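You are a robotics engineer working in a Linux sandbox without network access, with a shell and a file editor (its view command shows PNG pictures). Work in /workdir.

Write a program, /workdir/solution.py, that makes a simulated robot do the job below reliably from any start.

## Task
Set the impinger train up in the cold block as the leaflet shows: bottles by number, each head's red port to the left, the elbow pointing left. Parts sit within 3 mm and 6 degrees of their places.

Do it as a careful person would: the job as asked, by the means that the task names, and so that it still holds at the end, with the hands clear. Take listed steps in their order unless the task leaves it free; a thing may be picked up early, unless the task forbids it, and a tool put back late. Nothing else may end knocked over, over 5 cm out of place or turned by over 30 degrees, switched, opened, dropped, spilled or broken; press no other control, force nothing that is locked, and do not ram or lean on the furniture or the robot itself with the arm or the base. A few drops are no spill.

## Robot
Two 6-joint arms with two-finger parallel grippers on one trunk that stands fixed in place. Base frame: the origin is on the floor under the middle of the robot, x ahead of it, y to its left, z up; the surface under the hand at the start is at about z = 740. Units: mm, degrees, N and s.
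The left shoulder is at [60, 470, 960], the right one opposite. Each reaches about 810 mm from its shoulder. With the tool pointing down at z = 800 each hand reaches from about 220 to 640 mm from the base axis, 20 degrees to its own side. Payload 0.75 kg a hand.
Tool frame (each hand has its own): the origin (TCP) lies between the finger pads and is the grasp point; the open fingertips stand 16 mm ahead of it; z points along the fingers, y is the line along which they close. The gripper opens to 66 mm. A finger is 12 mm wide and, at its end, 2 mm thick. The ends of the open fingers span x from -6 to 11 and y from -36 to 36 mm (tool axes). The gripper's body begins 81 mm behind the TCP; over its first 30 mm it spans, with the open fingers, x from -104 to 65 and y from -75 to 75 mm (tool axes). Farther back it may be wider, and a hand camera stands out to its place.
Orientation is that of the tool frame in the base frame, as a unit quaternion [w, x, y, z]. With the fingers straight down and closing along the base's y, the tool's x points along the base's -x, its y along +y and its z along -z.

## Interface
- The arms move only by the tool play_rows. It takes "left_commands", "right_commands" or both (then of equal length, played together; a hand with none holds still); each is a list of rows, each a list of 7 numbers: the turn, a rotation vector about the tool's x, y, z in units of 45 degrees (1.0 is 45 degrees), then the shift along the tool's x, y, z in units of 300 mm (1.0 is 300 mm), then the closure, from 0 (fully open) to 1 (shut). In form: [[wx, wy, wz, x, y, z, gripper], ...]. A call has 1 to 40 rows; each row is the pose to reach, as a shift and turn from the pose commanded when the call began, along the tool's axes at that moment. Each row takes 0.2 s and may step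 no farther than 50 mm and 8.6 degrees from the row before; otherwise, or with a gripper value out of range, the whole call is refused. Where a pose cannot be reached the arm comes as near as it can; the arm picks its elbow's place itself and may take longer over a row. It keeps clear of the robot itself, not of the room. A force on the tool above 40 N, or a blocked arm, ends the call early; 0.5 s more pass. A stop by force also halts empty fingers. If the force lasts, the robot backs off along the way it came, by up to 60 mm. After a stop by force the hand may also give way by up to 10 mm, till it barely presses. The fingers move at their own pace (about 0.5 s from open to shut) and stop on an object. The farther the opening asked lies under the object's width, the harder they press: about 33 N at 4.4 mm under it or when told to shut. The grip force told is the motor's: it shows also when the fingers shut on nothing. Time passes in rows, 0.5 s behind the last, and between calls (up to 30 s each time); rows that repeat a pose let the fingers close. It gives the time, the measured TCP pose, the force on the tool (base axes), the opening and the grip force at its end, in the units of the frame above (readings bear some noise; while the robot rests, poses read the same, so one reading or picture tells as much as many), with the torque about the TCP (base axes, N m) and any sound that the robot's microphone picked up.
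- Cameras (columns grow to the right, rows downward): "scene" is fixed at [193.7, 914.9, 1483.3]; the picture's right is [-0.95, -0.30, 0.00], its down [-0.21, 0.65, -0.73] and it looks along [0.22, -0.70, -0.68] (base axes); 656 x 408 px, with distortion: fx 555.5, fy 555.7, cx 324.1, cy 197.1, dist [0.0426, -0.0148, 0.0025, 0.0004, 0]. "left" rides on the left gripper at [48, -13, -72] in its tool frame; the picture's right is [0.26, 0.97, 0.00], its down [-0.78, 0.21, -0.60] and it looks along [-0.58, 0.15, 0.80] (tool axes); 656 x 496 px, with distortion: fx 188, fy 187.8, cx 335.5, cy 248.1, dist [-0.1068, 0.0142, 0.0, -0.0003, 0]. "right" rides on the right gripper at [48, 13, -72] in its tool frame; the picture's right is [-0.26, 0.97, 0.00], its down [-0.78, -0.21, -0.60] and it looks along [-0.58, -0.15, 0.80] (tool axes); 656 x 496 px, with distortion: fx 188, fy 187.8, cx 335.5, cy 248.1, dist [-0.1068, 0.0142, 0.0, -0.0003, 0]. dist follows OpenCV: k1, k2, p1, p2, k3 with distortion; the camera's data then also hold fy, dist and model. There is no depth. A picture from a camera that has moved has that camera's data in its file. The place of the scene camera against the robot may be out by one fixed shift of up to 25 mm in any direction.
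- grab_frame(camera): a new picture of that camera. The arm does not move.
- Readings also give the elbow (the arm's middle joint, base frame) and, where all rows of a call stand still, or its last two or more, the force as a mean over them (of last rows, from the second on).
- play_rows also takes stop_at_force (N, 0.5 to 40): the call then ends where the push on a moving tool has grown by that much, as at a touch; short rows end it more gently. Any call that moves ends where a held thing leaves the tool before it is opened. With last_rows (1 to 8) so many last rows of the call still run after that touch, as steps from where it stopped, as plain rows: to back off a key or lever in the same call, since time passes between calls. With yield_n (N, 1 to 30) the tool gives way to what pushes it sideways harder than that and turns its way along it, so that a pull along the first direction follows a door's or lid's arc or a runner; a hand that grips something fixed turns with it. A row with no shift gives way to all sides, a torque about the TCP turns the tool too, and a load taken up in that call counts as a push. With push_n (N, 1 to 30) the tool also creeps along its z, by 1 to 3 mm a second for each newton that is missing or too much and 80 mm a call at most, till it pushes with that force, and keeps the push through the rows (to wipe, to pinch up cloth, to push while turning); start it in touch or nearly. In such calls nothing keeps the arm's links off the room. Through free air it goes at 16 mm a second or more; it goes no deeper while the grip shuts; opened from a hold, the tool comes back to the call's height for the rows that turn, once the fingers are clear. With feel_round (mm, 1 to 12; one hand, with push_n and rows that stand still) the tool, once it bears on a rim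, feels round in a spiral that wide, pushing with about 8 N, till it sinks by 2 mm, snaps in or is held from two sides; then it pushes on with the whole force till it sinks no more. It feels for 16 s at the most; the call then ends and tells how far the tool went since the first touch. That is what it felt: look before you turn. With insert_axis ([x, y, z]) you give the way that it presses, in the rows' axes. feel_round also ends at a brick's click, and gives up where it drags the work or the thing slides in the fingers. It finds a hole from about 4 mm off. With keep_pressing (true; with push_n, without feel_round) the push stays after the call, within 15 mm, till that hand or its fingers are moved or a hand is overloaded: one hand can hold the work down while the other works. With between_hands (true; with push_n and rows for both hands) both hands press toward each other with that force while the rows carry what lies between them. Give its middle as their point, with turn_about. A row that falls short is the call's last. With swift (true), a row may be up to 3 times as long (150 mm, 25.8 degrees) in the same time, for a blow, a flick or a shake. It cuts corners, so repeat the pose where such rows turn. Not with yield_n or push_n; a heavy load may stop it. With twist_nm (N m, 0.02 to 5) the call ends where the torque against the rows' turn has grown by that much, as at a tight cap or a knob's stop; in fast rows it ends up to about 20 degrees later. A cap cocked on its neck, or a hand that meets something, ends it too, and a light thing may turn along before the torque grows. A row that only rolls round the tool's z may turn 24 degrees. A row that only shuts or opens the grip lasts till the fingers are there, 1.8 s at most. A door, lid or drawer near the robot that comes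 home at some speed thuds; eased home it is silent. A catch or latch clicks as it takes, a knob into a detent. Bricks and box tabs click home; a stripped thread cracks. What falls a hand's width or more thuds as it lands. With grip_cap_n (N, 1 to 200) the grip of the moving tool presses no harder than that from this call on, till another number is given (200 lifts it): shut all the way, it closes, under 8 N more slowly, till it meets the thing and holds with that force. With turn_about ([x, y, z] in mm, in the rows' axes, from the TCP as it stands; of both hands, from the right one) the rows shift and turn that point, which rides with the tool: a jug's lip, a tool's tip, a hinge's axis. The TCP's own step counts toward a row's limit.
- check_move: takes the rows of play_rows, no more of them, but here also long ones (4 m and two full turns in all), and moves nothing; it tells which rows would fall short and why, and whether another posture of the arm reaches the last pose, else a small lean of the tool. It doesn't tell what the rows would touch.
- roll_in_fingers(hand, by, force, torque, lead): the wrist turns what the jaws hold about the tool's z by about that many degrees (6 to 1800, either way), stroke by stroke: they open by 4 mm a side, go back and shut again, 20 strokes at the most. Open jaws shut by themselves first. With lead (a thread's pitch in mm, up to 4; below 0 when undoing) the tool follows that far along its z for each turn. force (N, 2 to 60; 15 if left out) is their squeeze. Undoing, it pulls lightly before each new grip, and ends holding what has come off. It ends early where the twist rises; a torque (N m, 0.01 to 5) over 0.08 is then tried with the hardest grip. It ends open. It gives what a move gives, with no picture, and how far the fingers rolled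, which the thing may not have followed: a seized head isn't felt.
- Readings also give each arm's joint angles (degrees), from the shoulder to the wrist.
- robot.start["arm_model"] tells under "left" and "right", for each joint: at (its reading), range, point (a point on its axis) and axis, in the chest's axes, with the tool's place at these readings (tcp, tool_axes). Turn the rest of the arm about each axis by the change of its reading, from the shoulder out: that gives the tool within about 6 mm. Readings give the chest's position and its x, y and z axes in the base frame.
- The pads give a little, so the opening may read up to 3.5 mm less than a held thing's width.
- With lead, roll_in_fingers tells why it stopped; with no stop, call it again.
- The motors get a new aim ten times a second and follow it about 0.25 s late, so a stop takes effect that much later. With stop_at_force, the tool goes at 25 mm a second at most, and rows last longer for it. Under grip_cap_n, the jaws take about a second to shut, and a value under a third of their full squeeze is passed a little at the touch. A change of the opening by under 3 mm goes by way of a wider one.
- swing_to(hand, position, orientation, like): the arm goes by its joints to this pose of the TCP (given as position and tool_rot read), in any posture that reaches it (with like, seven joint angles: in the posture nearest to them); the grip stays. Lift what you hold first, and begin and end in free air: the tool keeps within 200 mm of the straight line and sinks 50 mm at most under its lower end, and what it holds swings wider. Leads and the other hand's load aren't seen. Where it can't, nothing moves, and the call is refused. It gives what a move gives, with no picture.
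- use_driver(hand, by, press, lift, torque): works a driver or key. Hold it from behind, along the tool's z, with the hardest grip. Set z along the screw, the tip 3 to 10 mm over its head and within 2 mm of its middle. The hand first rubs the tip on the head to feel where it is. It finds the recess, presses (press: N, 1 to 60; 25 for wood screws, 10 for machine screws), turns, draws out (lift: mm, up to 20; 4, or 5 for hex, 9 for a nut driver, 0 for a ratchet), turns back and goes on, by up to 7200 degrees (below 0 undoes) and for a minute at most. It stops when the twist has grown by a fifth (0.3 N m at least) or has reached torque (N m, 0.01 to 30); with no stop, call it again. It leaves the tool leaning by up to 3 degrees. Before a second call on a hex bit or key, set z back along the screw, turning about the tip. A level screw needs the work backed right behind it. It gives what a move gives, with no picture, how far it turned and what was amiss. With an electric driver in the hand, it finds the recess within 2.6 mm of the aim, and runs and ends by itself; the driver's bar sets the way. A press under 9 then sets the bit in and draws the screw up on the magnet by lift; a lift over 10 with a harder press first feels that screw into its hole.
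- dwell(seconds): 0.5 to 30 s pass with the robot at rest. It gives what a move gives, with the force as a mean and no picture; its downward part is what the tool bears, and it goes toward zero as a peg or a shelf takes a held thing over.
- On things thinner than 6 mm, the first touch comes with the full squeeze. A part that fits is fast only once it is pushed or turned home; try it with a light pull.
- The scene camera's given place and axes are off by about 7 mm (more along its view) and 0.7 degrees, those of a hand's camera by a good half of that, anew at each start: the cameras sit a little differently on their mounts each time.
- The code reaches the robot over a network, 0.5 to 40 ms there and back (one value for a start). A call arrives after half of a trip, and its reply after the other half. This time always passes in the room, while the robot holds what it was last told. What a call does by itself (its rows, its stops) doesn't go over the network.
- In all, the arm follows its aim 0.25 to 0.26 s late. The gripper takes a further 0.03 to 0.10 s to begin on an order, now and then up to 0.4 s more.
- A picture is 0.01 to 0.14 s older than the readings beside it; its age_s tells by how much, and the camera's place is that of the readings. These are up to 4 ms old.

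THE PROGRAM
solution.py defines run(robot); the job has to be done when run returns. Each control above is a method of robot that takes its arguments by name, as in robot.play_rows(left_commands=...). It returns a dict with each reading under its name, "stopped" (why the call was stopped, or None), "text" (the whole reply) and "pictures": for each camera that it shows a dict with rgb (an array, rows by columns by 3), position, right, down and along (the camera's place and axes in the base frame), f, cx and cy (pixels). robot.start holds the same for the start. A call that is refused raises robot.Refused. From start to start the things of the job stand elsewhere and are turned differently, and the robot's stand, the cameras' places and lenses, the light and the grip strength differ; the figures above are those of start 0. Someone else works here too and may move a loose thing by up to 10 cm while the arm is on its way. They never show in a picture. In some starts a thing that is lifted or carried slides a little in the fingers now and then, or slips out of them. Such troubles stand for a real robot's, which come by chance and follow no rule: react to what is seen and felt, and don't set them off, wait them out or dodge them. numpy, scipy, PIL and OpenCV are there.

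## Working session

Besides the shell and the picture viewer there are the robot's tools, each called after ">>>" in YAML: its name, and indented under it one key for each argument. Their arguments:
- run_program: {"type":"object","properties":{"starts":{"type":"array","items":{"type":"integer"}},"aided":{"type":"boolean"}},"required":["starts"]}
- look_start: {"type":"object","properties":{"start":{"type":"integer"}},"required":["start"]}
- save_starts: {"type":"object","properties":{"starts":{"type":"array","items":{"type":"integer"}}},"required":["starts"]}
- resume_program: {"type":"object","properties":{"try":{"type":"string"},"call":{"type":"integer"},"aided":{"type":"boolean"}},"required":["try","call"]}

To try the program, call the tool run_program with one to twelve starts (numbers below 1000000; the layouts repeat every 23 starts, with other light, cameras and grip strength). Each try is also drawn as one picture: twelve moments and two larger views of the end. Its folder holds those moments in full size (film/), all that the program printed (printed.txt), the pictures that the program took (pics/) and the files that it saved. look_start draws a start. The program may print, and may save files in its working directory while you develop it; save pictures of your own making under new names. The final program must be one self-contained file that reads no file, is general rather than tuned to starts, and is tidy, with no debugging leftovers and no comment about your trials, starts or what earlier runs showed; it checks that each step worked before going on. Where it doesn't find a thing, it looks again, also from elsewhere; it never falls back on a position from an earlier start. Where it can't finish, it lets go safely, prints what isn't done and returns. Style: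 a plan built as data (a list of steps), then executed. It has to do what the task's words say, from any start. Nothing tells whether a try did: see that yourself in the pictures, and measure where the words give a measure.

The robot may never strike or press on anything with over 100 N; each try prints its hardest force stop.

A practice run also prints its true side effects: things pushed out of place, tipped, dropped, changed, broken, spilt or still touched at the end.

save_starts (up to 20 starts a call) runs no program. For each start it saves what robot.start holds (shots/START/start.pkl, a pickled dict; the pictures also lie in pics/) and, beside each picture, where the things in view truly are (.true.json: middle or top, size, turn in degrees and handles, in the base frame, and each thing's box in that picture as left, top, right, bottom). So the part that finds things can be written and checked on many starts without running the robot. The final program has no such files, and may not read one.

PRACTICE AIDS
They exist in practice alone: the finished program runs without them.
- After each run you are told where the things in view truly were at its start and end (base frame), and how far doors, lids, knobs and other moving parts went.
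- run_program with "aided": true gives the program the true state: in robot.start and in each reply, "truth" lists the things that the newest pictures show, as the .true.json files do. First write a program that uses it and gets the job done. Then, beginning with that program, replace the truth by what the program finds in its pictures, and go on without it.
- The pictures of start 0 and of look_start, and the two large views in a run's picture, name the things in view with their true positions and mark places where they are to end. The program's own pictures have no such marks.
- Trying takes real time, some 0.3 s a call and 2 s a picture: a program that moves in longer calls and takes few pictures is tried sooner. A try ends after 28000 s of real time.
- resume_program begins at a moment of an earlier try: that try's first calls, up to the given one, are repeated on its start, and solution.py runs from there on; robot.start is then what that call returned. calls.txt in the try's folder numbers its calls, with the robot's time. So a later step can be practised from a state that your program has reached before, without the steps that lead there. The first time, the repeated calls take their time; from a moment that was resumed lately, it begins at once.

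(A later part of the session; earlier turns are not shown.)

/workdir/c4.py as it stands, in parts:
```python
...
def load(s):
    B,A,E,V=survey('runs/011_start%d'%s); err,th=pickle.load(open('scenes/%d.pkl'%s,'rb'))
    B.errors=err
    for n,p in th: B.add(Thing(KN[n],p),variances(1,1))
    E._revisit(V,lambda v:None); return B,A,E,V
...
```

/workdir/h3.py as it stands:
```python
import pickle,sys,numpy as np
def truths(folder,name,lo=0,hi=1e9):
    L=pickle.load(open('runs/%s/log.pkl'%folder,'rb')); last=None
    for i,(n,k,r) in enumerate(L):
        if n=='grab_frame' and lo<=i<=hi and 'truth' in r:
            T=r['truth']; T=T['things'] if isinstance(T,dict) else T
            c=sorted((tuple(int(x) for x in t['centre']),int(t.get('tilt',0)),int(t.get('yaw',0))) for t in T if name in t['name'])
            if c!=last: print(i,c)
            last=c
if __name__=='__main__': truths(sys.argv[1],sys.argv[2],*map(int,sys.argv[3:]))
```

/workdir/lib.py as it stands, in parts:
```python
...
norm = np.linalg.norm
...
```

```bash
cd /workdir && export OMP_NUM_THREADS=1 && cat > y1.py <<'E'
"""yaw of seated heads, true vs believed, relative to the block, per look"""
import pickle,sys,numpy as np
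def yaw(p): return np.degrees(np.arctan2(p[1,0],p[0,0]))
def wrap(a): return (a+180)%360-180
f='runs/'+sys.argv[1]; L=pickle.load(open(f+'/log.pkl','rb')); K=pickle.load(open(f+'/looks.pkl','rb'))
W=[(i-1.5)*70 for i in range(4)]; last=None
for i,hand,pose,grey,things,tool in K:
    T=L[i][2].get('truth') or []
    b=[p for n,p in things if n=='cold block'][0]; tb=[t for t in T if t['name']=='cold block']
    if tb: TB=tb[0]
    row=[]
    for x in W:
        c=(b@[x,-22,110,1])[:3]
        h=[p for n,p in things if n=='head' and np.linalg.norm(p[:2,3]-c[:2])<8 and abs(p[2,3]-c[2])<25]
        t=[t for t in T if t['name']=='impinger head' and np.linalg.norm(np.array(t['centre'][:2])-c[:2])<15 and 815<t['centre'][2]<850]
        row.append(('%5.1f'%wrap(yaw(h[0])-yaw(b)) if h else '     ')+'/'+('%-3.0f'%wrap(t[0]['yaw']-TB['yaw']) if t else '   '))
    s=' | '.join(row)
    if s.strip(' /|'): print(i,hand[0],s)
E
python y1.py 019_start14; sed -n 200,217p runs/019_start14/diary.txt
```

```text
310 r   0.0/0   |      /    |      /    |      /   
317 r  -0.6/0   |      /    |      /    |      /   
320 r   0.0/0   |      /    |      /    |      /   
322 r   0.0/0   |      /    |      /    |      /   
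325 r   0.1/0   |      /    |      /    |      /   
332 r   0.1/0   |      /    |      /    |      /   
334 r   0.0/0   |      /    |      /    |      /   
338 r  -0.0/0   |      /    |      /    |      /   
342 r  -0.1/0   |      /    |      /    |      /   
344 r  -0.2/0   |   0.2/-1  |      /    |      /   
351 r  -0.3/0   |  -1.1/-2  |      /    |      /   
354 r  -0.3/0   |  -1.3/-1  |      /    |      /   
357 r  -0.3/0   |  -1.3/-1  |      /    |      /   
360 r  -0.3/0   |  -1.3/-1  |      /    |      /   
365 r  -0.3/0   |  -1.3/-1  |      /    |      /   
367 r  -0.2/0   |  -1.4/-1  |      /    |      /   
370 l  -0.2/0   |  -1.4/-1  |      /    |      /   
375 l  -0.2/0   |  -1.4/-1  |      /    |      /   
383 l  -0.2/0   |  -1.4/-1  |      /    |      /   
386 l  -0.2/0   |  -1.4/-1  |      /    |      /   
388 l  -0.2/0   |  -1.4/-1  |      /    |      /   
391 l  -0.2/0   |  -1.4/-1  |      /    |      /   
394 l  -0.2/0   |  -1.4/-1  |   0.3/2   |      /   
401 l  -0.2/0   |  -1.4/-1  |  -1.0/1   |      /   
404 l  -0.2/0   |  -1.6/-1  |   0.3/1   |      /   
408 r  -0.2/0   |  -1.6/-1  |   0.4/1   |      /   
411 r  -0.2/0   |  -1.6/-1  |   0.4/1   |      /   
416 r  -0.2/0   |  -1.6/-1  |   0.4/1   |      /   
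418 r  -0.2/0   |  -1.6/-1  |   0.4/1   |      /   
420 l  -0.2/0   |  -1.6/-1  |   0.3/1   |      /   
422 l  -0.2/0   |  -1.6/-1  |   0.3/1   |      /   
428 l  -0.2/0   |  -1.6/-1  |   0.2/1   |      /   
430 l  -0.2/0   |  -1.5/-1  |   0.2/1   |      /   
433 l  -0.2/0   |  -1.6/-1  |   0.1/1   |      /   
436 l  -0.3/0   |  -1.6/-1  |   0.2/1   |      /   
439 r  -0.3/0   |  -1.6/-1  |   0.2/1   |      /   
441 l  -0.3/0   |  -1.7/-1  |   0.3/1   |      /   
446 l  -0.3/0   |  -1.7/-1  |   0.3/1   |      /   
454 l  -0.3/0   |  -1.7/-1  |   0.3/1   |      /   
457 l  -0.3/0   |  -1.7/-1  |   0.4/1   |      /   
460 r  -0.3/0   |  -1.7/-1  |   0.4/1   |      /   
465 l  -0.3/0   |  -1.7/-1  |   0.4/1   |      /   
468 l  -0.3/0   |  -1.6/-1  |   0.4/1   |      /   
470 r  -0.3/0   |  -1.6/-1  |   0.5/1   |      /   
473 r  -0.4/0   |  -1.6/-1  |   0.5/1   |      /   
478 r  -0.3/0   |  -1.6/-1  |   0.5/1   |      /   
481 r  -0.3/0   |  -1.6/-1  |   0.6/1   |      /   
483 r  -0.3/0   |  -1.6/-1  |   0.7/1   |      /   
485 r  -0.3/0   |  -1.6/-1  |   0.7/1   |      /   
488 r  -0.3/0   |  -1.6/-1  |   0.7/1   |  -0.0/0  
499 r  -0.3/0   |  -1.5/-1  |   0.7/1   |  -0.2/1  
502 r  -0.3/0   |  -1.5/-1  |   0.7/1   |   1.0/1  
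506 l  -0.3/0   |  -1.6/-1  |   0.7/1   |   1.0/1  
508 l  -0.3/0   |  -1.6/-1  |   0.7/1   |   1.0/1  
512 l  -0.3/0   |  -1.5/-1  |   0.7/1   |   1.5/1  
514 l  -0.7/0   |  -1.5/-1  |   0.7/1   |   1.5/1  
519 l  -0.6/0   |  -1.5/-1  |   0.7/1   |   1.5/1  
532 l  -0.6/0   |  -1.5/-1  |   0.7/1   |   1.5/1  
538 r  -0.5/1   |  -1.5/-1  |   0.7/1   |   1.5/1  
540 r  -0.5/1   |  -1.5/-1  |   0.7/1   |   1.5/1  
543 r  -0.4/1   |  -1.5/-1  |   0.7/1   |   1.5/1  
546 l  -0.4/1   |  -1.5/-1  |   0.7/1   |   1.5/1  
549 r  -0.2/1   |  -1.5/-1  |   0.6/1   |   1.5/1  
551 r  -0.2/1   |  -1.5/-1  |   0.6/1   |   1.5/1  
556 r  -0.2/1   |  -1.5/-1  |   0.6/1   |   1.5/1  
559 r  -0.1/1   |  -1.5/-1  |   0.7/1   |   1.3/1  
562 l  -0.1/1   |  -1.5/-1  |   0.6/1   |   1.2/1  
567 l  -0.1/1   |  -1.5/-1  |   0.6/1   |   1.1/1  
573 l  -0.1/1   |  -1.5/-1  |   0.6/1   |   1.0/1  
576 l   0.0/1   |  -1.5/-1  |   0.6/1   |   1.0/1  
581 l   0.1/1   |  -1.5/-1  |   0.6/1   |   1.0/1  
596 l   0.2/0   |  -1.4/3   |   0.7/1   |   1.0/1  
601 l   0.1/0   |   4.6/5   |   0.7/1   |   1.0/1  
603 l   0.2/0   |   4.7/5   |   0.7/1   |   1.0/1  
609 l   0.2/0   |   4.7/6   |   0.7/1   |   1.0/1  
612 l   0.2/0   |   4.7/6   |   0.7/1   |   1.0/1  
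616 r   0.2/0   |   4.7/6   |   0.7/1   |   1.0/1  
618 r   0.2/0   |   4.7/6   |   0.7/1   |   1.0/1  
622 r   0.2/0   |   4.7/6   |   0.7/1   |   1.0/1  
624 r   0.2/0   |   6.5/6   |   0.7/1   |   0.9/1  
626 r   0.2/0   |   6.0/6   |   0.7/1   |   0.9/1  
639 r   0.2/0   |   6.1/7   |   0.8/1   |   0.8/1  
642 r   0.2/0   |   6.2/6   |   0.8/1   |   0.9/1  
644 r   0.2/0   |   6.2/6   |   0.8/1   |   0.9/1  
647 r   0.2/0   |   6.2/6   |   0.8/1   |   0.9/1  
651 r   0.2/0   |   6.2/6   |   0.8/1   |   0.9/1  
654 r   0.2/0   |   6.4/6   |   0.8/1   |   0.9/1  
657 r   0.2/0   |   6.4/6   |   0.8/1   |   0.9/1  
663 r   0.2/0   |   6.5/6   |   0.8/1   |   0.9/0  
666 r   0.2/0   |   6.5/6   |   0.8/1   |   0.9/0  
670 r   0.2/0   |   6.5/6   |   0.8/1   |   0.9/0  
672 r   0.2/0   |   6.5/6   |   0.8/1   |   0.9/0  
680 r   0.2/0   |   6.5/6   |   0.8/1   |   0.9/0  
682 r   0.2/0   |   6.5/6   |   0.8/1   |   0.9/0  
685 l   0.2/0   |   6.5/6   |   0.8/1   |   0.9/0  
687 l   0.2/0   |   6.5/6   |   0.8/1   |   0.9/0  
692 l   0.2/0   |   6.5/6   |   0.8/1   |   0.9/0  
696 l   0.2/0   |   6.5/6   |   0.8/1   |   0.9/0  
699 l   0.2/0   |   6.5/6   |   0.8/1   |   0.9/0  
706 l   0.1/1   |   6.5/6   |   0.7/1   |   0.8/0  
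709 l   0.1/1   |   6.5/6   |   0.7/1   |   0.8/0  
713 r   0.1/1   |   6.5/6   |   0.7/1   |   0.8/0  
716 r   0.1/1   |   6.5/6   |   0.7/1   |   0.7/0  
723 r   0.1/1   |   6.5/6   |   0.7/1   |   0.7/0  
725 r   0.1/1   |   6.5/6   |   0.7/1   |   0.7/0  
728 l   0.1/1   |   6.5/6   |   0.7/1   |   0.7/0  
732 l   0.1/1   |   6.5/6   |   0.7/1   |   0.7/0  
737 l   0.1/1   |   6.5/6   |   0.7/1   |   0.7/0  
740 l   0.1/1   |   6.5/6   |   0.7/1   |   0.6/0  
742 l   0.1/1   |   6.5/6   |   0.7/1   |   0.6/0  
747 l   0.1/1   |   6.5/6   |   0.7/2   |   0.5/0  
750 l   0.1/1   |   6.5/6   |   0.7/2   |   0.5/0  
 641.0 #332   look *head:0.66/222(1.1,1.6) colk:0.97/76(0.1,0.0)
 641.0 #332 route 0.6 right h0 o58
 646.1 #334   look *head:?0.65/210(0.0,0.0) colk:1.00/50(1.0,0.1) bot2:0.88/84(0.1,0.0)
 651.5 #337   trim 2 [ 1.6 -0.5 -2.6] -> [0.3 0.7 3.1] 0.9 deg
 651.5 #338   look *head:?0.65/195(0.0,0.0) colk:1.00/51(0.2,0.0) bot2:0.91/100(0.1,0.0)
 657.5 #341   trim 2 [0.5 2.2 4.2] -> [0.7 0.6 1.8] 0.4 deg
 657.5 #342   look *head:0.70/154(0.5,0.9) colk:1.00/46(0.1,0.0) bot2:0.86/131(0.1,0.0)
 659.0 #343   trim 0 [0.5 1.7 3.1] -> [0.5 1.7 3.1] 0.5 deg
 659.0 #344   look *head:?0.64/147(0.0,0.0) colk:1.00/40(0.3,0.0) bot2:0.91/124(0.0,0.0)
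 659.0 #344   push_home pitch 30 q [ 45.  46.  57.  13.  54. -38.]
 663.2 #346   trim 2 [1.  1.9 3.5] -> [0.3 0.7 3.3] 0.2 deg
 664.8 #347     sink [ 0.4  1.1 -1.2  1.  -0.8 -0.4] F [-4.1, -4.0, 1.4] 
 665.7 #348     line [-0.9 -0.4 -0.7 -0.   0.3  0.2] F [4.2, 4.0, 1.8] 
 668.1 #349     press 8 [-0.  -0.5 -0.2 -0.2 -0.1  0.1] F [0.2, -0.3, 17.4] 
 669.0 #351   look *head:0.69/145(1.1,1.2) colk:1.00/38(0.2,0.0) bot2:0.84/127(0.4,0.1)
 672.8 #354   look colk:0.98/56(0.2,0.0) head:0.91/179(2.6,1.5)
 672.8 #354   SEAT [1.4 0.1 0.1] 2.7 deg
 672.8 #354 ===== head onto bottle 3 cpu 97
```

```bash
cd /workdir && export OMP_NUM_THREADS=1 && sed -n 354,381p runs/019_start14/diary.txt; python y1.py 019_start3 | awk 'NR%3==0' | head -50
```

```text
1139.3 #573 route 0.3 left h0 o26
1149.6 #576   look *brie:0.98/132(0.2,0.6) colk:?1.00/22(0.0,0.0) head:0.82/107(0.7,0.3) head:0.80/129(0.2,0.1)
1157.0 #580   trim 3 [1.9 0.7 1. ] -> [ 1.6 -0.3 -1. ] 1.2 deg
1157.0 #581   look *brie:0.94/127(0.1,0.2) colk:?1.00/19(0.0,0.0) head:0.77/110(0.5,0.2) head:0.85/88(0.1,0.1)
1157.0 #581   push_home pitch 41 q [ 43.  29.  82.  11.  30. -60.]
1173.0 #589   trim 8 [ 2.2 -1.2 -1.2] -> [-0.2  1.  -3.6] 1.1 deg
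1174.6 #590     sink [ 2.3 -1.1 -3.8 -2.5 -2.   0.6] F [-2.7, 2.9, -0.2] 
1175.7 #591     line [ 0.7  0.7 -2.  -0.   0.1  0.4] F [4.9, -3.2, -0.1] 
1178.5 #592     press 12 [ 1.3 -0.7 -1.6 -0.4 -0.1  0.4] F [-0.6, 0.9, 21.7] 
1195.2 #593     feel [ 6.1 -3.2 -0.9 -3.6 -3.2  0.9] F [4.5, -2.7, 8.6] 
1195.2 #593        ['the left tool went since the first touch: [-2.1, -0.1, -0.8]']
1195.2 #593 swing left
1196.7 #596   look *brie:0.97/136(1.2,3.8) colk:1.00/27(0.2,0.1) head:0.72/115(1.0,0.2) head:NO0.23/39(0.0,0.0)
1196.7 #596 TROUBLE in do the bridge has not gone home
1201.5 #599   shut 0 10.7
1201.5 #599 ===== bridge from head 1 to head 2 cpu 141
1201.5 #599 route 1.7 left h0 o26
1203.4 #601   look *brie:0.97/120(0.4,1.5) colk:1.00/25(0.3,0.1) head:0.89/133(0.3,0.1) head:0.81/140(2.5,7.0)
1205.1 #602   trim 0 [ 0.9 -0.1  0.3] -> [ 0.9 -0.1  0.3] 0.2 deg
1205.1 #603   look *brie:0.95/126(0.2,0.5) colk:?1.00/18(0.0,0.0) head:0.77/118(0.3,0.1) head:0.89/81(0.2,0.4)
1205.1 #603   push_home pitch 36 q [ 43.  31.  78.  12.  37. -60.]
1207.4 #604   trim 1 [ 1.4 -0.4  0.3] -> [-0.2 -0.4  0.1] 0.4 deg
1209.0 #605     sink [ 1.1 -1.2 -4.7 -0.6 -0.8 -0.1] F [-1.9, 2.3, 1.0] 
1210.1 #606     line [ 0.3  0.2 -1.1  0.2 -0.2 -0.2] F [1.0, -1.2, 3.8] 
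1212.5 #607     press 12 [-0.2 -0.6 -0.3  0.1 -0.1 -0. ] F [1.2, -2.3, 21.3] 
1213.4 #609   look *brie:0.98/127(0.4,0.1) colk:?1.00/23(0.0,0.0) head:0.67/115(0.2,0.0) head:0.95/41(0.3,0.1)
1217.2 #612   look colk:0.98/42(0.2,0.0) brie:0.87/149(0.6,0.5)
1217.2 #612   SEAT [-0.5 -0.8  1.1] 0.3 deg
291 l  -0.2/0   |      /    |      /    |      /   
353 r   0.3/0   |      /    |      /    |      /   
364 r   0.4/0   |      /    |      /    |      /   
379 l   0.3/0   |      /    |      /    |      /   
390 l  -0.1/0   |      /    |      /    |      /   
411 l  -0.1/0   |  -0.1/-1  |      /    |      /   
426 r  -0.1/0   |  -1.0/-1  |      /    |      /   
436 l  -0.1/0   |  -1.1/-1  |      /    |      /   
451 l  -0.1/0   |  -1.0/-1  |      /    |      /   
468 l  -0.1/0   |  -0.8/-1  |  -0.1/0   |      /   
477 r  -0.1/0   |  -0.8/-1  |  -0.4/0   |      /   
488 l  -0.1/0   |  -0.8/-1  |  -0.4/0   |      /   
495 l  -0.1/0   |  -0.9/-1  |  -0.5/0   |      /   
511 l  -0.1/0   |  -0.9/-1  |  -0.5/0   |      /   
524 l  -0.2/0   |  -0.9/-1  |  -0.2/0   |   0.2/0  
544 r  -0.2/0   |  -0.9/-1  |  -0.2/0   |  -0.3/0  
555 r  -0.1/0   |  -0.8/-1  |  -0.1/0   |  -0.3/0  
572 r  -0.1/0   |  -0.7/-1  |  -0.1/0   |  -0.3/0  
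582 r  -0.1/0   |  -0.7/-1  |  -0.1/0   |  -0.3/0  
592 l  -0.0/0   |  -0.7/-1  |  -0.1/0   |  -0.2/0  
605 l  -0.0/0   |  -0.7/-1  |  -0.1/0   |  -0.3/0  
628 r  -0.0/0   |  -0.7/2   |  -0.1/-3  |  -0.3/0  
642 l  -0.0/0   |  -0.7/1   |  -0.1/-2  |  -0.2/0  
651 r  -0.0/0   |  -0.7/1   |  -0.1/-2  |  -0.2/0  
660 l  -0.0/0   |  -0.8/1   |  -0.1/-2  |  -0.2/0  
672 l  -0.1/0   |  -0.8/1   |  -0.2/-2  |  -0.2/0  
690 l  -0.1/0   |  -0.8/1   |  -0.2/-1  |  -0.2/1  
700 l  -0.1/0   |  -0.8/1   |  -0.1/-1  |  -0.2/1  
718 r  -0.0/0   |  -0.8/1   |  -0.1/-1  |  -0.2/1  
728 r  -0.0/0   |  -0.8/1   |  -0.1/-1  |  -0.2/1  
749 r   0.1/4   |  -0.7/1   |  -0.1/-1  |  -0.2/1  
760 l   0.0/4   |  -0.8/1   |  -0.1/-1  |  -0.2/1  
769 r   0.0/4   |  -0.8/1   |  -0.2/-1  |  -0.3/1  
779 r   4.7/4   |  -0.8/1   |  -0.2/-1  |  -0.3/1  
794 r   4.7/5   |  -0.8/1   |  -0.1/-1  |  -0.2/1  
804 r   4.7/5   |  -0.7/1   |  -0.1/-1  |  -0.2/1  
843 r   4.7/5   |  -0.7/1   |  -0.1/-1  |  -0.2/1  
856 l   4.7/5   |  -0.8/1   |  -0.1/-1  |  -0.2/1  
867 l   4.7/5   |  -0.7/1   |  -0.1/-1  |  -0.3/1  
885 l   4.8/5   |  -0.7/1   |  -0.1/-1  |  -0.3/0  
```

```bash
cd /workdir && export OMP_NUM_THREADS=1 && awk '{split($0,a,"#"); n=a[2]+0; if (n>=728 && n<=810) print}' runs/019_start3/diary.txt | cut -c1-200; echo; grep -h "feel " runs/019_*/diary.txt runs/018_start8/diary.txt | wc -l;  grep -h "push_home" runs/019_*/diary.txt runs/018_start8/diary.txt | wc -l
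```

```text
1464.0 #728   look *elbw:0.93/60(0.7,0.8) colk:1.00/158(0.7,0.2) head:0.71/102(0.3,0.1)
1467.5 #730   trim 1 [ 2.8 -0.7  4.5] -> [ 0.6 -0.5  2.8] 0.3 deg
1467.5 #731   look *elbw:0.81/53(0.2,0.6) colk:0.97/151(0.0,0.1) head:0.82/108(0.1,0.1)
1467.5 #731   push_home pitch 34 q [ 46.  52.  40.  -7.  54. -39.]
1483.2 #739   trim 8 [0.8 0.2 2.5] -> [ 0.  -0.7  3. ] 0.9 deg
1484.8 #740     sink [ 1.6  0.6  0.2  0.5 -0.4 -0. ] F [-6.6, -7.0, -0.2] 
1485.7 #741     line [-0.  -1.  -0.2  0.   0.1 -0.1] F [5.1, 5.1, 2.8] 
1488.4 #742     press 10 [-2.1  5.   3.3  0.9 -0.2  0.2] F [-0.5, -0.5, 19.1] 
1489.3 #744   look *elbw:0.85/40(3.2,12.2) colk:1.00/94(0.1,0.0) head:?0.47/52(0.0,0.0)
1489.3 #744 TROUBLE in do the elbow has not gone home
1494.0 #747   shut 0 9.7
1494.0 #747 ===== elbow onto head 1 cpu 164
1494.0 #747 route 11.8 right h2 o21 > left h0 o29 > right h1 o24
1498.6 #749   look *elbw:0.78/51(1.4,1.8) colk:0.99/147(0.5,0.0)
1504.3 #752   look colk:1.00/202(0.3,0.1) *elbw:0.94/87(0.8,0.5)
1508.1 #754   trim 1 [-1.  -0.8 -0.4] -> [ 0.3 -0.1 -1.1] 0.4 deg
1508.1 #755   look colk:0.99/206(0.1,0.0) *elbw:0.95/87(0.5,0.4)
1509.5 #756   trim 0 [ 0.1 -0.5 -0.5] -> [ 0.1 -0.5 -0.5] 0.5 deg
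1512.5 #757   shut 15.3 15.1
1515.7 #760   look *elbw:0.93/83(1.0,1.0) colk:0.99/121(0.1,0.0)
1515.7 #760 route 7.9 left h0 o29 > right h1 o24
1528.4 #763   look *elbw:0.97/88(0.3,0.9) colk:0.99/90(0.2,0.0)
1533.2 #766   look colk:0.99/82(0.5,0.0) *elbw:0.94/33(1.5,0.7)
1536.8 #768   trim 1 [-1.4  0.3  0.2] -> [-0.6  0.6  0. ] 0.1 deg
1536.8 #769   look colk:1.00/80(0.4,0.0) *elbw:0.93/29(0.2,0.5)
1538.2 #770   trim 0 [-0.9  0.5  0.3] -> [-0.9  0.5  0.3] 0.3 deg
1540.4 #771   shut 10.5 9.9
1543.8 #774   look *elbw:0.93/68(0.9,1.5) colk:0.96/78(0.3,0.0)
1543.8 #774 route 2.2 right h1 o24
1555.6 #777   look *elbw:0.79/63(0.4,0.7) colk:?0.45/33(0.0,0.0) head:0.84/137(0.7,5.0) head:NO0.27/54(0.0,0.0)
1557.2 #778   trim 0 [ 0.8 -0.6  3.3] -> [ 0.8 -0.6  3.3] 0.5 deg
1557.2 #779   look *elbw:0.80/64(0.0,0.2) colk:0.91/33(0.7,0.1) head:0.67/121(0.3,0.1)
1557.2 #779   push_home pitch 59 q [ 30.  63.  30.  64.  61. -76.]
1565.5 #783   trim 4 [ 1.1 -0.8  3.4] -> [-0.4  0.4 -1.5] 0.8 deg
1567.2 #784     sink [ 0.8  0.7  2.3  1.6 -1.2 -0.2] F [3.8, 2.6, 4.0] 
1568.1 #785     line [-0.1 -0.2 -0.5 -0.1  0.4 -0.2] F [8.7, 3.7, 1.2] 
1570.8 #786     press 10 [-0.6  1.6  1.7 -0.   0.  -0.1] F [-0.3, -0.6, 20.0] 
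1571.8 #788   look *elbw:0.78/68(0.2,0.7) colk:0.97/36(1.3,0.1) head:?0.54/83(0.0,0.0)
1575.7 #791   look colk:0.95/43(1.0,0.1) elbw:0.93/74(2.3,1.4)
1575.7 #791   SEAT [-1.1  0.2  0.9] 1.6 deg
1575.7 #791 ===== drying tube onto head 4 cpu 168
1575.7 #791 route 5.5 right h3 o21 > left h0 o36 [ 481. -271.  739.] tilt 0 pitch 30 skew 0 [ 0.  0. 55.]
1585.6 #794   look drye:0.95/171(0.3,0.1)
1587.2 #795   trim 0 [ 0.7 -0.   1.2] -> [ 0.7 -0.   1.2] 0.4 deg
1587.2 #796   look drye:0.97/170(0.1,0.1)
1588.6 #797   trim 0 [-0.3 -1.4 -0.8] -> [-0.3 -1.4 -0.8] 0.5 deg
1591.6 #798   shut 6.9 0.0
1592.9 #799 TROUBLE in do the drying tube has escaped the fingers
1594.8 #800 ===== drying tube onto head 4 cpu 169
1594.8 #800 confirm drying tube
1598.8 #802   look colk:1.00/31(0.9,0.1) drye:NO0.28/54(0.0,0.0)
1602.8 #804   look colk:0.99/102(0.5,0.0) drye:NO0.21/72(0.0,0.0)
1609.3 #806   look colk:1.00/62(0.8,0.1) drye:NO0.22/54(0.0,0.0)
1609.3 #806 LOSE drying tube
1609.3 #806 search ['drying tube']

11
134
```

```bash
cd /workdir && for f in runs/019_*/diary.txt runs/018_start8/diary.txt; do awk -v F=$f '/=====/{t=$0; sub(/.*===== /,"",t); sub(/ cpu.*/,"",t)} /push_home/{buf=""} /  sink|  line|  press|  feel|went since/{buf=buf "\n" $0} / feel /{flag=1} /look/{if(flag){print F, t, buf; print $0; flag=0}}' $f; done | cut -c1-170
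```

```text
runs/019_start14/diary.txt bridge from head 1 to head 2 
1174.6 #590     sink [ 2.3 -1.1 -3.8 -2.5 -2.   0.6] F [-2.7, 2.9, -0.2] 
1175.7 #591     line [ 0.7  0.7 -2.  -0.   0.1  0.4] F [4.9, -3.2, -0.1] 
1178.5 #592     press 12 [ 1.3 -0.7 -1.6 -0.4 -0.1  0.4] F [-0.6, 0.9, 21.7] 
1195.2 #593     feel [ 6.1 -3.2 -0.9 -3.6 -3.2  0.9] F [4.5, -2.7, 8.6] 
1195.2 #593        ['the left tool went since the first touch: [-2.1, -0.1, -0.8]']
1196.7 #596   look *brie:0.97/136(1.2,3.8) colk:1.00/27(0.2,0.1) head:0.72/115(1.0,0.2) head:NO0.23/39(0.0,0.0)
runs/019_start22/diary.txt bottle 3 into well 3 
 285.0 #159     sink [  0.6  -0.8 -27.   -0.9  -0.5  -0.2] F [-0.2, -2.0, 0.8] 
 286.9 #160     line [-0.4  0.8 -1.8  0.2 -0.2 -0. ] F [-1.0, 1.5, 9.7] 
 303.6 #161     feel [-1.4  1.2 -1.5  0.4  0.3  0.7] F [-3.9, 5.6, 8.1] 
 303.6 #161        ['the left tool went since the first touch: [0.3, -0.2, -0.4]']
 305.1 #164   look *bot3:0.86/169(0.4,0.7) colk:0.97/36(0.3,0.0)
runs/019_start22/diary.txt elbow onto head 1 
 957.4 #513     sink [ -1.9   0.5 -13.9   0.3  -0.5  -0.8] F [-3.2, 3.1, 8.7] 
 963.0 #514     feel [ 1.7  3.  -0.7  0.9 -0.5 -0.6] F [0.3, 0.5, 0.8] 
 963.0 #514        ['the left tool went since the first touch: [-3.3, -2.1, -13.6]', 'stopped in row 5 (left hand): it sank and bears again, or is held from two sides; th
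 964.7 #516     line [ 0.4  2.3 -1.   0.2  0.8  0.5] F [-4.6, 1.7, 2.6] 
 966.6 #517     press 10 [ 0.8  1.2  1.7 -0.1  0.3  0.5] F [-0.8, 2.8, 20.6] 
 967.7 #519   look *elbw:0.86/51(8.2,13.7) colk:0.96/128(0.2,0.1) head:0.73/74(0.7,0.1)
runs/019_start3/diary.txt ice pack into slot 2 
 317.8 #119     sink [  2.6  -2.3 -27.2  -1.1  -2.   -0.2] F [-2.7, 2.4, -0.9] 
 319.8 #120     line [-2.   6.3 -2.2  0.3  0.5  1. ] F [2.4, -1.9, 4.2] 
 322.2 #121     feel [-2.7  8.1  5.   0.5  0.7  1.2] F [1.3, -2.1, 5.2] 
 322.2 #121        ['the left tool went since the first touch: [0.2, -1.5, -6.5]', 'stopped in row 5 (left hand): it sank and bears again, or is held from two sides; the 
 323.7 #124   look *icek:NO0.08/52(0.0,0.0) colk:0.95/130(0.2,0.0)
runs/019_start3/diary.txt ice pack into slot 2 
 366.4 #140     sink [ -1.3   1.  -34.2   0.8  -0.1   0.1] F [-1.1, 1.1, 5.5] 
 376.9 #141     feel [ 0.3 -0.5  0.7  0.5  0.6 -0.8] F [1.6, -0.9, 3.9] 
 376.9 #141        ['the left tool went since the first touch: [-3.3, 1.1, -34.4]', 'stopped in row 5 (left hand): it sank and bears again, or is held from two sides; the
 378.6 #143     line [ 0.1 -0.3  1.1 -0.1 -0.1 -0.5] F [-5.8, 4.7, 2.0] 
 379.3 #145   look *icek:0.87/39(1.0,0.6) colk:0.95/74(0.2,0.1) bot2:NO0.00/33(0.0,0.0)
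runs/019_start3/diary.txt bridge from head 2 to head 3 
1249.1 #614     sink [  0.3  -1.  -11.   -0.3   0.3  -0.4] F [-2.2, 0.4, 4.9] 
1267.0 #615     feel [-4.3 -0.1  1.7  0.4  0.7  0.3] F [2.0, -3.9, 10.7] 
1267.0 #615        ['the left tool went since the first touch: [3.8, 0.4, -2.1]']
1268.7 #617     line [ 0.  -0.3  1.6  0.1  0.3  0.1] F [4.2, -1.4, 0.0] 
1271.2 #618     press 12 [ 4.6 -0.3 15.1 -0.7 -1.   0.4] F [2.8, -2.0, 16.6] 
1272.2 #620   look *brie:NO0.17/35(0.0,0.0) colk:0.92/38(0.2,0.0) head:?0.56/64(0.0,0.0)
runs/019_start4/diary.txt ice pack into slot 1 
 219.9 #93     sink [  1.2  -1.3 -32.9  -0.    0.8  -0.2] F [2.7, -1.6, 3.8] 
 224.2 #94     feel [-0.3  1.2 -0.4  1.1  1.  -0.3] F [2.6, -2.3, 2.2] 
 224.2 #94        ['the left tool went since the first touch: [0.9, -1.2, -32.4]', 'stopped in row 5 (left hand): it sank and bears again, or is held from two sides; the 
 225.8 #96     line [-0.3  0.8 -1.1  0.3 -0.1 -0.3] F [-8.0, 5.0, 3.2] 
 226.5 #98   look *icek:0.95/37(0.2,0.8) colk:0.88/82(0.5,0.1)
runs/019_start4/diary.txt ice pack into slot 2 
 263.9 #123     sink [  0.8  -1.4 -32.9  -1.   -0.2   0. ] F [-4.9, 2.6, 4.1] 
 267.4 #124     feel [-0.1  0.2 -0.5 -0.2 -0.7 -0.1] F [5.7, -3.9, 2.1] 
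 267.4 #124        ['the left tool went since the first touch: [1.3, -0.8, -32.9]', 'stopped in row 5 (left hand): it sank and bears again, or is held from two sides; the
 269.2 #126     line [-0.2  0.4 -0.8  0.2  0.1  0.2] F [3.2, -2.9, -0.1] 
 269.9 #128   look *icek:0.90/29(0.1,0.2) colk:0.99/83(0.2,0.1)
runs/019_start6/diary.txt bridge from head 2 to head 3 
 830.7 #476     sink [ 2.8  1.4 -4.5  1.  -1.9 -0.2] F [-1.5, -1.8, 0.5] 
 831.8 #477     line [ 0.1  0.2 -2.2 -0.4 -0.3  0.1] F [3.2, 3.2, -0.1] 
 834.9 #478     press 12 [ 1.4  0.4 -1.8 -0.2 -0.6  0.1] F [-3.4, -3.9, 21.2] 
 851.7 #479     feel [ 4.2  4.4 -0.5  3.7 -3.9  1. ] F [5.0, 6.7, 9.9] 
 851.7 #479        ['the right tool went since the first touch: [-0.1, 0.1, -0.6]']
 853.1 #482   look *brie:?0.59/68(0.0,0.0) colk:0.91/47(0.4,0.1) head:0.86/61(0.3,0.1) head:0.65/38(0.3,0.3)
runs/018_start8/diary.txt head onto bottle 2 
 495.0 #276     sink [ -0.8  -0.4 -11.   -0.3   0.6   0.2] F [-4.3, -5.2, 4.7] 
 500.1 #277     feel [ 2.7 -2.8 -2.   0.2 -1.2  0.4] F [-0.1, -0.9, 3.6] 
 500.1 #277        ['the right tool went since the first touch: [-2.9, 2.3, -9.2]', 'stopped in row 5 (right hand): it sank and bears again, or is held from two sides; th
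 502.0 #279     line [ 1.9 -2.2 -2.5 -0.2  0.1 -0.3] F [1.4, 3.7, 3.8] 
 504.3 #280     press 8 [ 3.9 -2.2 -1.7 -0.1 -0.3 -0.2] F [-0.2, -0.6, 18.5] 
 521.0 #281     feel [ 5.2 -0.7 -1.5  1.8 -1.6  1.3] F [4.7, 4.8, 9.1] 
 521.0 #281        ['the right tool went since the first touch: [-0.8, -1.0, -0.4]']
 525.8 #286   look colk:0.97/64(0.3,0.0) head:0.89/159(3.2,1.5)
```

```bash
cd /workdir; cat runs/019_start3/printed.txt; python h3.py 019_start3 "elbow" 725 800
```

```text
ice pack into slot 2: the ice pack doesn't sit in the fingers as it did
head onto bottle 2: the right arm stopped: stopped in row 3 (right hand): the held thing left the tool; the commanded pose is now the measured one
head onto bottle 4: the head doesn't sit in the fingers as it did
bridge from head 2 to head 3: the bridge doesn't sit in the fingers as it did
bridge from head 3 to head 4: the bridge has not gone home
bridge from head 3 to head 4: the bridge has slid in the fingers
bridge from head 3 to head 4: the head is not to be seen where it was
elbow onto head 1: the elbow has not gone home
drying tube onto head 4: the drying tube has escaped the fingers
the drying tube is gone from where it was
t 1751.2 cpu 178
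726 [((361, -173, 826), 1, 61)]
728 [((556, 18, 912), 1, 93)]
731 [((558, 20, 898), 1, 93)]
744 [((562, 17, 884), 11, 94)]
749 [((403, 34, 1059), 98, 7)]
755 [((403, 33, 1059), 98, 7)]
760 [((405, 32, 1061), 98, 6)]
763 [((321, -96, 1017), 88, 56)]
766 [((321, -97, 1017), 88, 56)]
774 [((320, -98, 1017), 88, 56)]
777 [((560, 21, 917), 2, 92)]
779 [((560, 22, 898), 2, 93)]
788 [((562, 19, 885), 0, 93)]
791 [((561, 19, 883), 0, 91)]
```

```bash
cd /workdir && for f in runs/019_*/printed.txt runs/018_start8/printed.txt; do echo "-- $f"; cut -c1-130 $f; done; cat sl.py | head -30
```

```text
-- runs/019_start0/printed.txt
ice pack into slot 2: the left arm stopped: stopped in row 6 (left hand): the held thing left the tool; the commanded pose is now 
head onto bottle 3: the head doesn't sit in the fingers as it did
drying tube onto head 4: the drying tube can't be lined up
drying tube onto head 4: the drying tube can't be lined up
t 1149.5 cpu 110
-- runs/019_start1/printed.txt
head onto bottle 3: the head doesn't sit in the fingers as it did
head onto bottle 4: found no way to bring the head to its place
head onto bottle 4: found no way to bring the head to its place
head onto bottle 4: found no way to bring the head to its place
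head onto bottle 4: found no way to bring the head to its place
END gave up on this: head onto bottle 4
t 613.5 cpu 116
-- runs/019_start14/printed.txt
get ready: the right arm stopped: stopped in row 4 (right hand): the held thing left the tool; the commanded pose is now the measu
get ready: the head is not to be seen where it was
the head is gone from where it was
bottle 4 into well 4: the bottle 4 doesn't sit in the fingers as it did
head onto bottle 4: the head is not to be seen where it was
head onto bottle 4: the head has moved
head onto bottle 4: the right arm can't reach there
bridge from head 1 to head 2: the bridge has slipped
bridge from head 1 to head 2: the bridge has not gone home
t 1493.0 cpu 159
-- runs/019_start15/printed.txt
elbow onto head 1: the elbow has moved
elbow onto head 1: the elbow has moved
t 911.1 cpu 99
-- runs/019_start22/printed.txt
head onto bottle 4: the head doesn't sit in the fingers as it did
elbow onto head 1: the elbow has not gone home
t 1051.5 cpu 126
-- runs/019_start3/printed.txt
ice pack into slot 2: the ice pack doesn't sit in the fingers as it did
head onto bottle 2: the right arm stopped: stopped in row 3 (right hand): the held thing left the tool; the commanded pose is now 
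head onto bottle 4: the head doesn't sit in the fingers as it did
bridge from head 2 to head 3: the bridge doesn't sit in the fingers as it did
bridge from head 3 to head 4: the bridge has not gone home
bridge from head 3 to head 4: the bridge has slid in the fingers
bridge from head 3 to head 4: the head is not to be seen where it was
elbow onto head 1: the elbow has not gone home
drying tube onto head 4: the drying tube has escaped the fingers
the drying tube is gone from where it was
t 1751.2 cpu 178
-- runs/019_start4/printed.txt
get ready: the right arm stopped: stopped in row 6 (right hand): the held thing left the tool; the commanded pose is now the measu
head onto bottle 1: the head is not to be seen where it was
head onto bottle 3: the left arm stopped: stopped in row 6 (left hand): the held thing left the tool; the commanded pose is now th
head onto bottle 3: the left arm stopped: stopped in row 10 (left hand): the held thing left the tool; the commanded pose is now t
head onto bottle 4: the head is not to be seen where it was
the head is gone from where it was
head onto bottle 4: found no way to bring the head to its place
head onto bottle 4: found no way to bring the head to its place
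head onto bottle 4: found no way to bring the head to its place
END gave up on this: head onto bottle 4
t 1509.3 cpu 235
-- runs/019_start6/printed.txt
bottle 4 into well 4: the left arm stopped: stopped in row 6 (left hand): the held thing left the tool; the commanded pose is now 
bridge from head 2 to head 3: the bridge has not gone home
t 1172.1 cpu 110
-- runs/018_start8/printed.txt
t 988.0 cpu 86
import pickle,sys,glob,numpy as np
for f in sorted(sum([glob.glob('runs/%s_*'%a) for a in sys.argv[1:]],[])):
    L=pickle.load(open(f+'/log.pkl','rb')); grip={}; cl={'left':0,'right':0}; out=[]; n=0
    for i,(name,k,r) in enumerate(L):
        if name!='play_rows' or 'refused' in r: continue
        h='left' if 'left_commands' in k else 'right'; c=k[h+'_commands'][-1][6]
        if c==1 and cl[h]<1: grip[h]=(r['t'],np.array(r[h+'_position']),r[h+'_width']); n+=1
        cl[h]=c
        if r['stopped'] and 'left the tool' in r['stopped']:
            t,p,w=grip[h]; d=np.array(r[h+'_position'])-p; out.append('#%d lift%d w%.0f dt%.1f dz%.0f dxy%.0f'%(i,n,w,r['t']-t,d[2],np.hypot(*d[:2])))
    print(f[5:],n,'|'.join(out))
```

```bash
cd /workdir && cat > dd.sh <<'E'
#!/bin/bash
# dd.sh FOLDER lo hi : diary lines between call numbers
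awk -v lo=$2 -v hi=$3 '{split($0,a,"#"); n=a[2]+0; if (n>=lo && n<=hi) print}' runs/$1/diary.txt | cut -c1-${4:-170}
E
chmod +x dd.sh; grep -n "TROUBLE in do" runs/019_start{0,15,22,3,1}/diary.txt | cut -c1-130
```

```text
runs/019_start0/diary.txt:47: 166.3 #82 TROUBLE in do the left arm stopped: stopped in row 6 (left hand): the held thing left the 
runs/019_start0/diary.txt:210: 555.0 #313 TROUBLE in do the head doesn't sit in the fingers as it did
runs/019_start0/diary.txt:390:1093.5 #598 TROUBLE in do the drying tube can't be lined up
runs/019_start0/diary.txt:402:1122.3 #615 TROUBLE in do the drying tube can't be lined up
runs/019_start15/diary.txt:302: 790.0 #470 TROUBLE in do the elbow has moved
runs/019_start15/diary.txt:308: 803.7 #477 TROUBLE in do the elbow has moved
runs/019_start22/diary.txt:240: 680.6 #361 TROUBLE in do the head doesn't sit in the fingers as it did
runs/019_start22/diary.txt:360: 967.7 #519 TROUBLE in do the elbow has not gone home
runs/019_start3/diary.txt:50: 323.7 #124 TROUBLE in do the ice pack doesn't sit in the fingers as it did
runs/019_start3/diary.txt:187: 647.0 #304 TROUBLE in do the right arm stopped: stopped in row 3 (right hand): the held thing left 
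runs/019_start3/diary.txt:269:1015.6 #484 TROUBLE in do the head doesn't sit in the fingers as it did
runs/019_start3/diary.txt:349:1272.2 #620 TROUBLE in do the bridge doesn't sit in the fingers as it did
runs/019_start3/diary.txt:393:1396.3 #685 TROUBLE in do the bridge has not gone home
runs/019_start3/diary.txt:398:1403.0 #690 TROUBLE in do the bridge has slid in the fingers
runs/019_start3/diary.txt:403:1408.4 #694 TROUBLE in do the head is not to be seen where it was
runs/019_start3/diary.txt:437:1489.3 #744 TROUBLE in do the elbow has not gone home
runs/019_start3/diary.txt:475:1592.9 #799 TROUBLE in do the drying tube has escaped the fingers
runs/019_start1/diary.txt:186: 488.3 #279 TROUBLE in do the head doesn't sit in the fingers as it did
runs/019_start1/diary.txt:214: 569.9 #312 TROUBLE in do found no way to bring the head to its place
runs/019_start1/diary.txt:221: 584.6 #316 TROUBLE in do found no way to bring the head to its place
runs/019_start1/diary.txt:228: 599.2 #320 TROUBLE in do found no way to bring the head to its place
runs/019_start1/diary.txt:235: 613.5 #324 TROUBLE in do found no way to bring the head to its place
```

```bash
cd /workdir && ./dd.sh 019_start0 572 632; echo; ./dd.sh 019_start15 455 490; echo;  ./dd.sh 019_start0 300 325
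```

```text
1051.5 #575   trim 4 [ 2.2 -5.1 -1. ] -> [ 1.5 -1.8 -0.1] 0.9 deg
1051.5 #576   look drye:0.90/197(0.1,0.1)
1060.6 #581   trim 4 [ 1.6 -4.6 -2.1] -> [ 2.4 -0.9  1.3] 1.3 deg
1062.8 #582   shut 22 20.2
1064.5 #584   look *drye:0.80/174(0.2,0.7)
1064.5 #584 route 0.6 right h1 o36
1071.9 #586   look *drye:0.79/174(0.2,0.3) colk:1.00/51(0.6,0.1) head:0.81/128(0.4,0.1)
1077.5 #589   trim 2 [ 2.1 -1.8 -4.9] -> [ 0.7 -0.2  2. ] 0.9 deg
1077.5 #590   look *drye:0.81/171(0.3,0.3) colk:1.00/58(0.3,0.1) head:0.83/102(0.1,0.0)
1077.5 #590   push_home pitch 46 q [ 52.  52.  41.  15.  43. -20.]
1093.5 #598   trim 8 [1.2 0.7 2.4] -> [ 3.2 -1.  -1.5] 1.3 deg
1093.5 #598 TROUBLE in do the drying tube can't be lined up
1094.4 #599     line [  3.    0.2 -15.7   0.3  -0.3  -0.3] F [6.5, 8.9, 0.7] 
1095.5 #600     line [  2.5   0.4 -30.    0.6  -0.2  -0.3] F [-1.5, -2.2, -2.3] 
1097.4 #601   shut 0 20.3
1097.4 #601 ===== drying tube onto head 4 cpu 105
1097.4 #601 route 1.1 right h1 o36
1100.3 #603   look *drye:0.75/169(0.1,0.2) colk:1.00/71(0.5,0.1) head:0.87/118(0.2,0.0)
1102.2 #604     line [  4.6  -0.4 -14.1   0.4  -0.8  29.9] F [6.5, 10.0, 0.4] 
1106.0 #606   trim 2 [ 4.6 -0.4  4. ] -> [ 0.3  0.1 -3.4] 0.8 deg
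1106.0 #607   look *drye:0.74/169(0.1,0.1) colk:0.97/65(0.1,0.0) head:0.80/107(0.2,0.0)
1106.0 #607   push_home pitch 46 q [ 60.  55.  35. -23.  50.  34.]
1122.3 #615   trim 8 [ 0.8  0.9 -3.2] -> [ 2.7 -1.1 -5.5] 1.8 deg
1122.3 #615 TROUBLE in do the drying tube can't be lined up
1123.2 #616     line [  3.9  -1.6 -13.9   0.4  -0.7  -0.2] F [5.6, 10.1, -0.5] 
1124.4 #617     line [  2.3  -0.3 -37.3   0.4  -0.2   0.3] F [-1.0, -2.0, -1.9] 
1126.3 #618   shut 0 20.3
1126.3 #618 ===== drying tube onto head 4 cpu 108
1126.3 #618 route 2.2 right h1 o36
1129.0 #620   look *drye:0.81/177(0.2,0.3) colk:1.00/57(0.2,0.0) head:0.83/121(0.1,0.1)
1130.5 #621     line [  3.   -1.  -17.4  -0.1  -0.4 -30.2] F [7.1, 8.5, 0.1] 
1132.4 #622   trim 1 [ 3.  -0.7  0.8] -> [-0.3 -0.6 -3.5] 0.4 deg
1132.4 #623   look *drye:0.77/173(0.2,0.5) colk:1.00/57(0.3,0.0) head:0.84/109(0.1,0.0)
1132.4 #623   push_home pitch 46 q [ 52.  52.  41.  15.  43. -20.]
1132.4 #623   trim 0 [ 0.3  0.  -2.8] -> [ 0.3  0.  -2.8] 0.5 deg
1134.5 #624     sink [ 1.6  1.1 -2.9  1.4 -0.7  0.1] F [-4.6, -5.2, 0.6] 
1135.6 #625     line [ 1.2 -0.6 -1.  -0.1  0.1  0.1] F [5.6, 7.3, 1.2] 
1138.6 #626     press 10 [ 1.7  0.4 -0.4  0.2  0.   0.1] F [3.9, 4.1, 21.3] 
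1139.6 #628   look *drye:0.76/174(0.2,0.5) colk:1.00/62(0.5,0.1) head:0.78/86(0.5,0.1)
1143.4 #631   look colk:1.00/85(0.3,0.1) drye:0.94/191(1.9,0.8)
1143.4 #631   SEAT [ 0.6 -0.8  1.7] 0.9 deg

 768.3 #457   look colk:0.98/47(0.1,0.1) elbw:0.99/103(3.5,0.6)
 772.1 #459   trim 1 [-3.9  0.2 -2.3] -> [-1.9  0.2 -1.6] 0.6 deg
 772.1 #460   look colk:0.92/50(0.4,0.1) elbw:0.96/81(0.2,0.3)
 775.8 #462   trim 1 [-3.5  0.9 -1.9] -> [-0.8  0.3 -1. ] 0.6 deg
 778.1 #463   shut 15.3 14.9
 779.8 #465   look *elbw:0.83/42(0.5,1.0) colk:0.97/58(0.3,0.1)
 779.8 #465 route 5.0 right h0 o29 > left h1 o24
 784.3 #467   look *elbw:?0.64/33(0.0,0.0) colk:0.97/97(1.4,0.1)
 790.0 #470   look *elbw:0.85/40(3.2,15.7)
 790.0 #470 TROUBLE in do the elbow has moved
 793.2 #472   shut 0 14.6
 793.2 #472 ===== elbow onto head 1 cpu 88
 793.2 #472 route 5.0 right h0 o29 > left h1 o24
 799.0 #475   look *elbw:?0.56/32(0.0,0.0) colk:0.99/103(0.0,0.0)
 803.7 #477   look colk:?0.96/23(0.0,0.0) *elbw:0.98/42(4.6,14.2)
 803.7 #477 TROUBLE in do the elbow has moved
 807.0 #479   shut 0 14.6
 807.0 #479 ===== elbow onto head 1 cpu 90
 807.0 #479 route 6.4 right h0 o29 > left h1 o24
 813.2 #482   look *elbw:0.84/43(0.7,0.5) colk:0.99/101(0.4,0.1)
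 817.6 #484   look colk:?0.94/17(0.0,0.0) *elbw:?0.91/22(0.0,0.0)
 827.1 #489   trim 4 [ 0.7 -1.9  4.7] -> [0.2 0.3 3.2] 0.9 deg
 827.1 #490   look *elbw:1.00/25(0.4,0.8)

 531.6 #300   look colk:1.00/85(0.2,0.0) head:0.81/178(1.7,1.6)
 531.6 #300   SEAT [-0.4  0.3 -0.4] 1.9 deg
 531.6 #300 ===== head onto bottle 3 cpu 63
 531.6 #300 route 6.6 left h0 o58 [379. 589. 762.] tilt 79 pitch 66 skew 0 [ 0.  0. 55.]
 538.0 #302   look colk:0.94/106(1.3,0.2) head:0.92/121(3.2,3.8)
 541.8 #304   trim 1 [ 0.5 -0.3  2.3] -> [0.5 0.  1.1] 0.2 deg
 541.8 #305   look colk:0.99/101(0.2,0.1) head:0.70/137(2.6,2.5)
 551.2 #310   trim 4 [-1.8 -1.3 -0.5] -> [-1.6 -1.4  1.3] 0.2 deg
 553.3 #311   shut 44 42.3
 555.0 #313   look *head:NO0.40/110(0.0,0.0)
 555.0 #313 TROUBLE in do the head doesn't sit in the fingers as it did
 557.5 #314   shut 0 42.7
 565.5 #315 confirm head
 570.4 #317   look colk:1.00/99(0.2,0.0) *head:0.86/259(10.8,21.4)
 577.5 #319   look colk:0.99/90(1.8,0.2) *head:0.93/195(4.4,12.9)
 577.5 #319 ===== head onto bottle 3 cpu 66
 577.5 #319 route 0.7 left h0 o58
 590.0 #322   look *head:0.71/137(4.1,12.9) colk:0.99/107(0.2,0.1) bot3:?0.56/35(0.0,0.0)
 593.8 #324   trim 1 [0.1 2.3 1. ] -> [ 0.5 -0.2  0.8] 0.7 deg
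 593.8 #325   look *head:0.85/143(0.6,1.2) colk:1.00/96(0.1,0.0) bot3:0.74/39(0.1,0.0)
```

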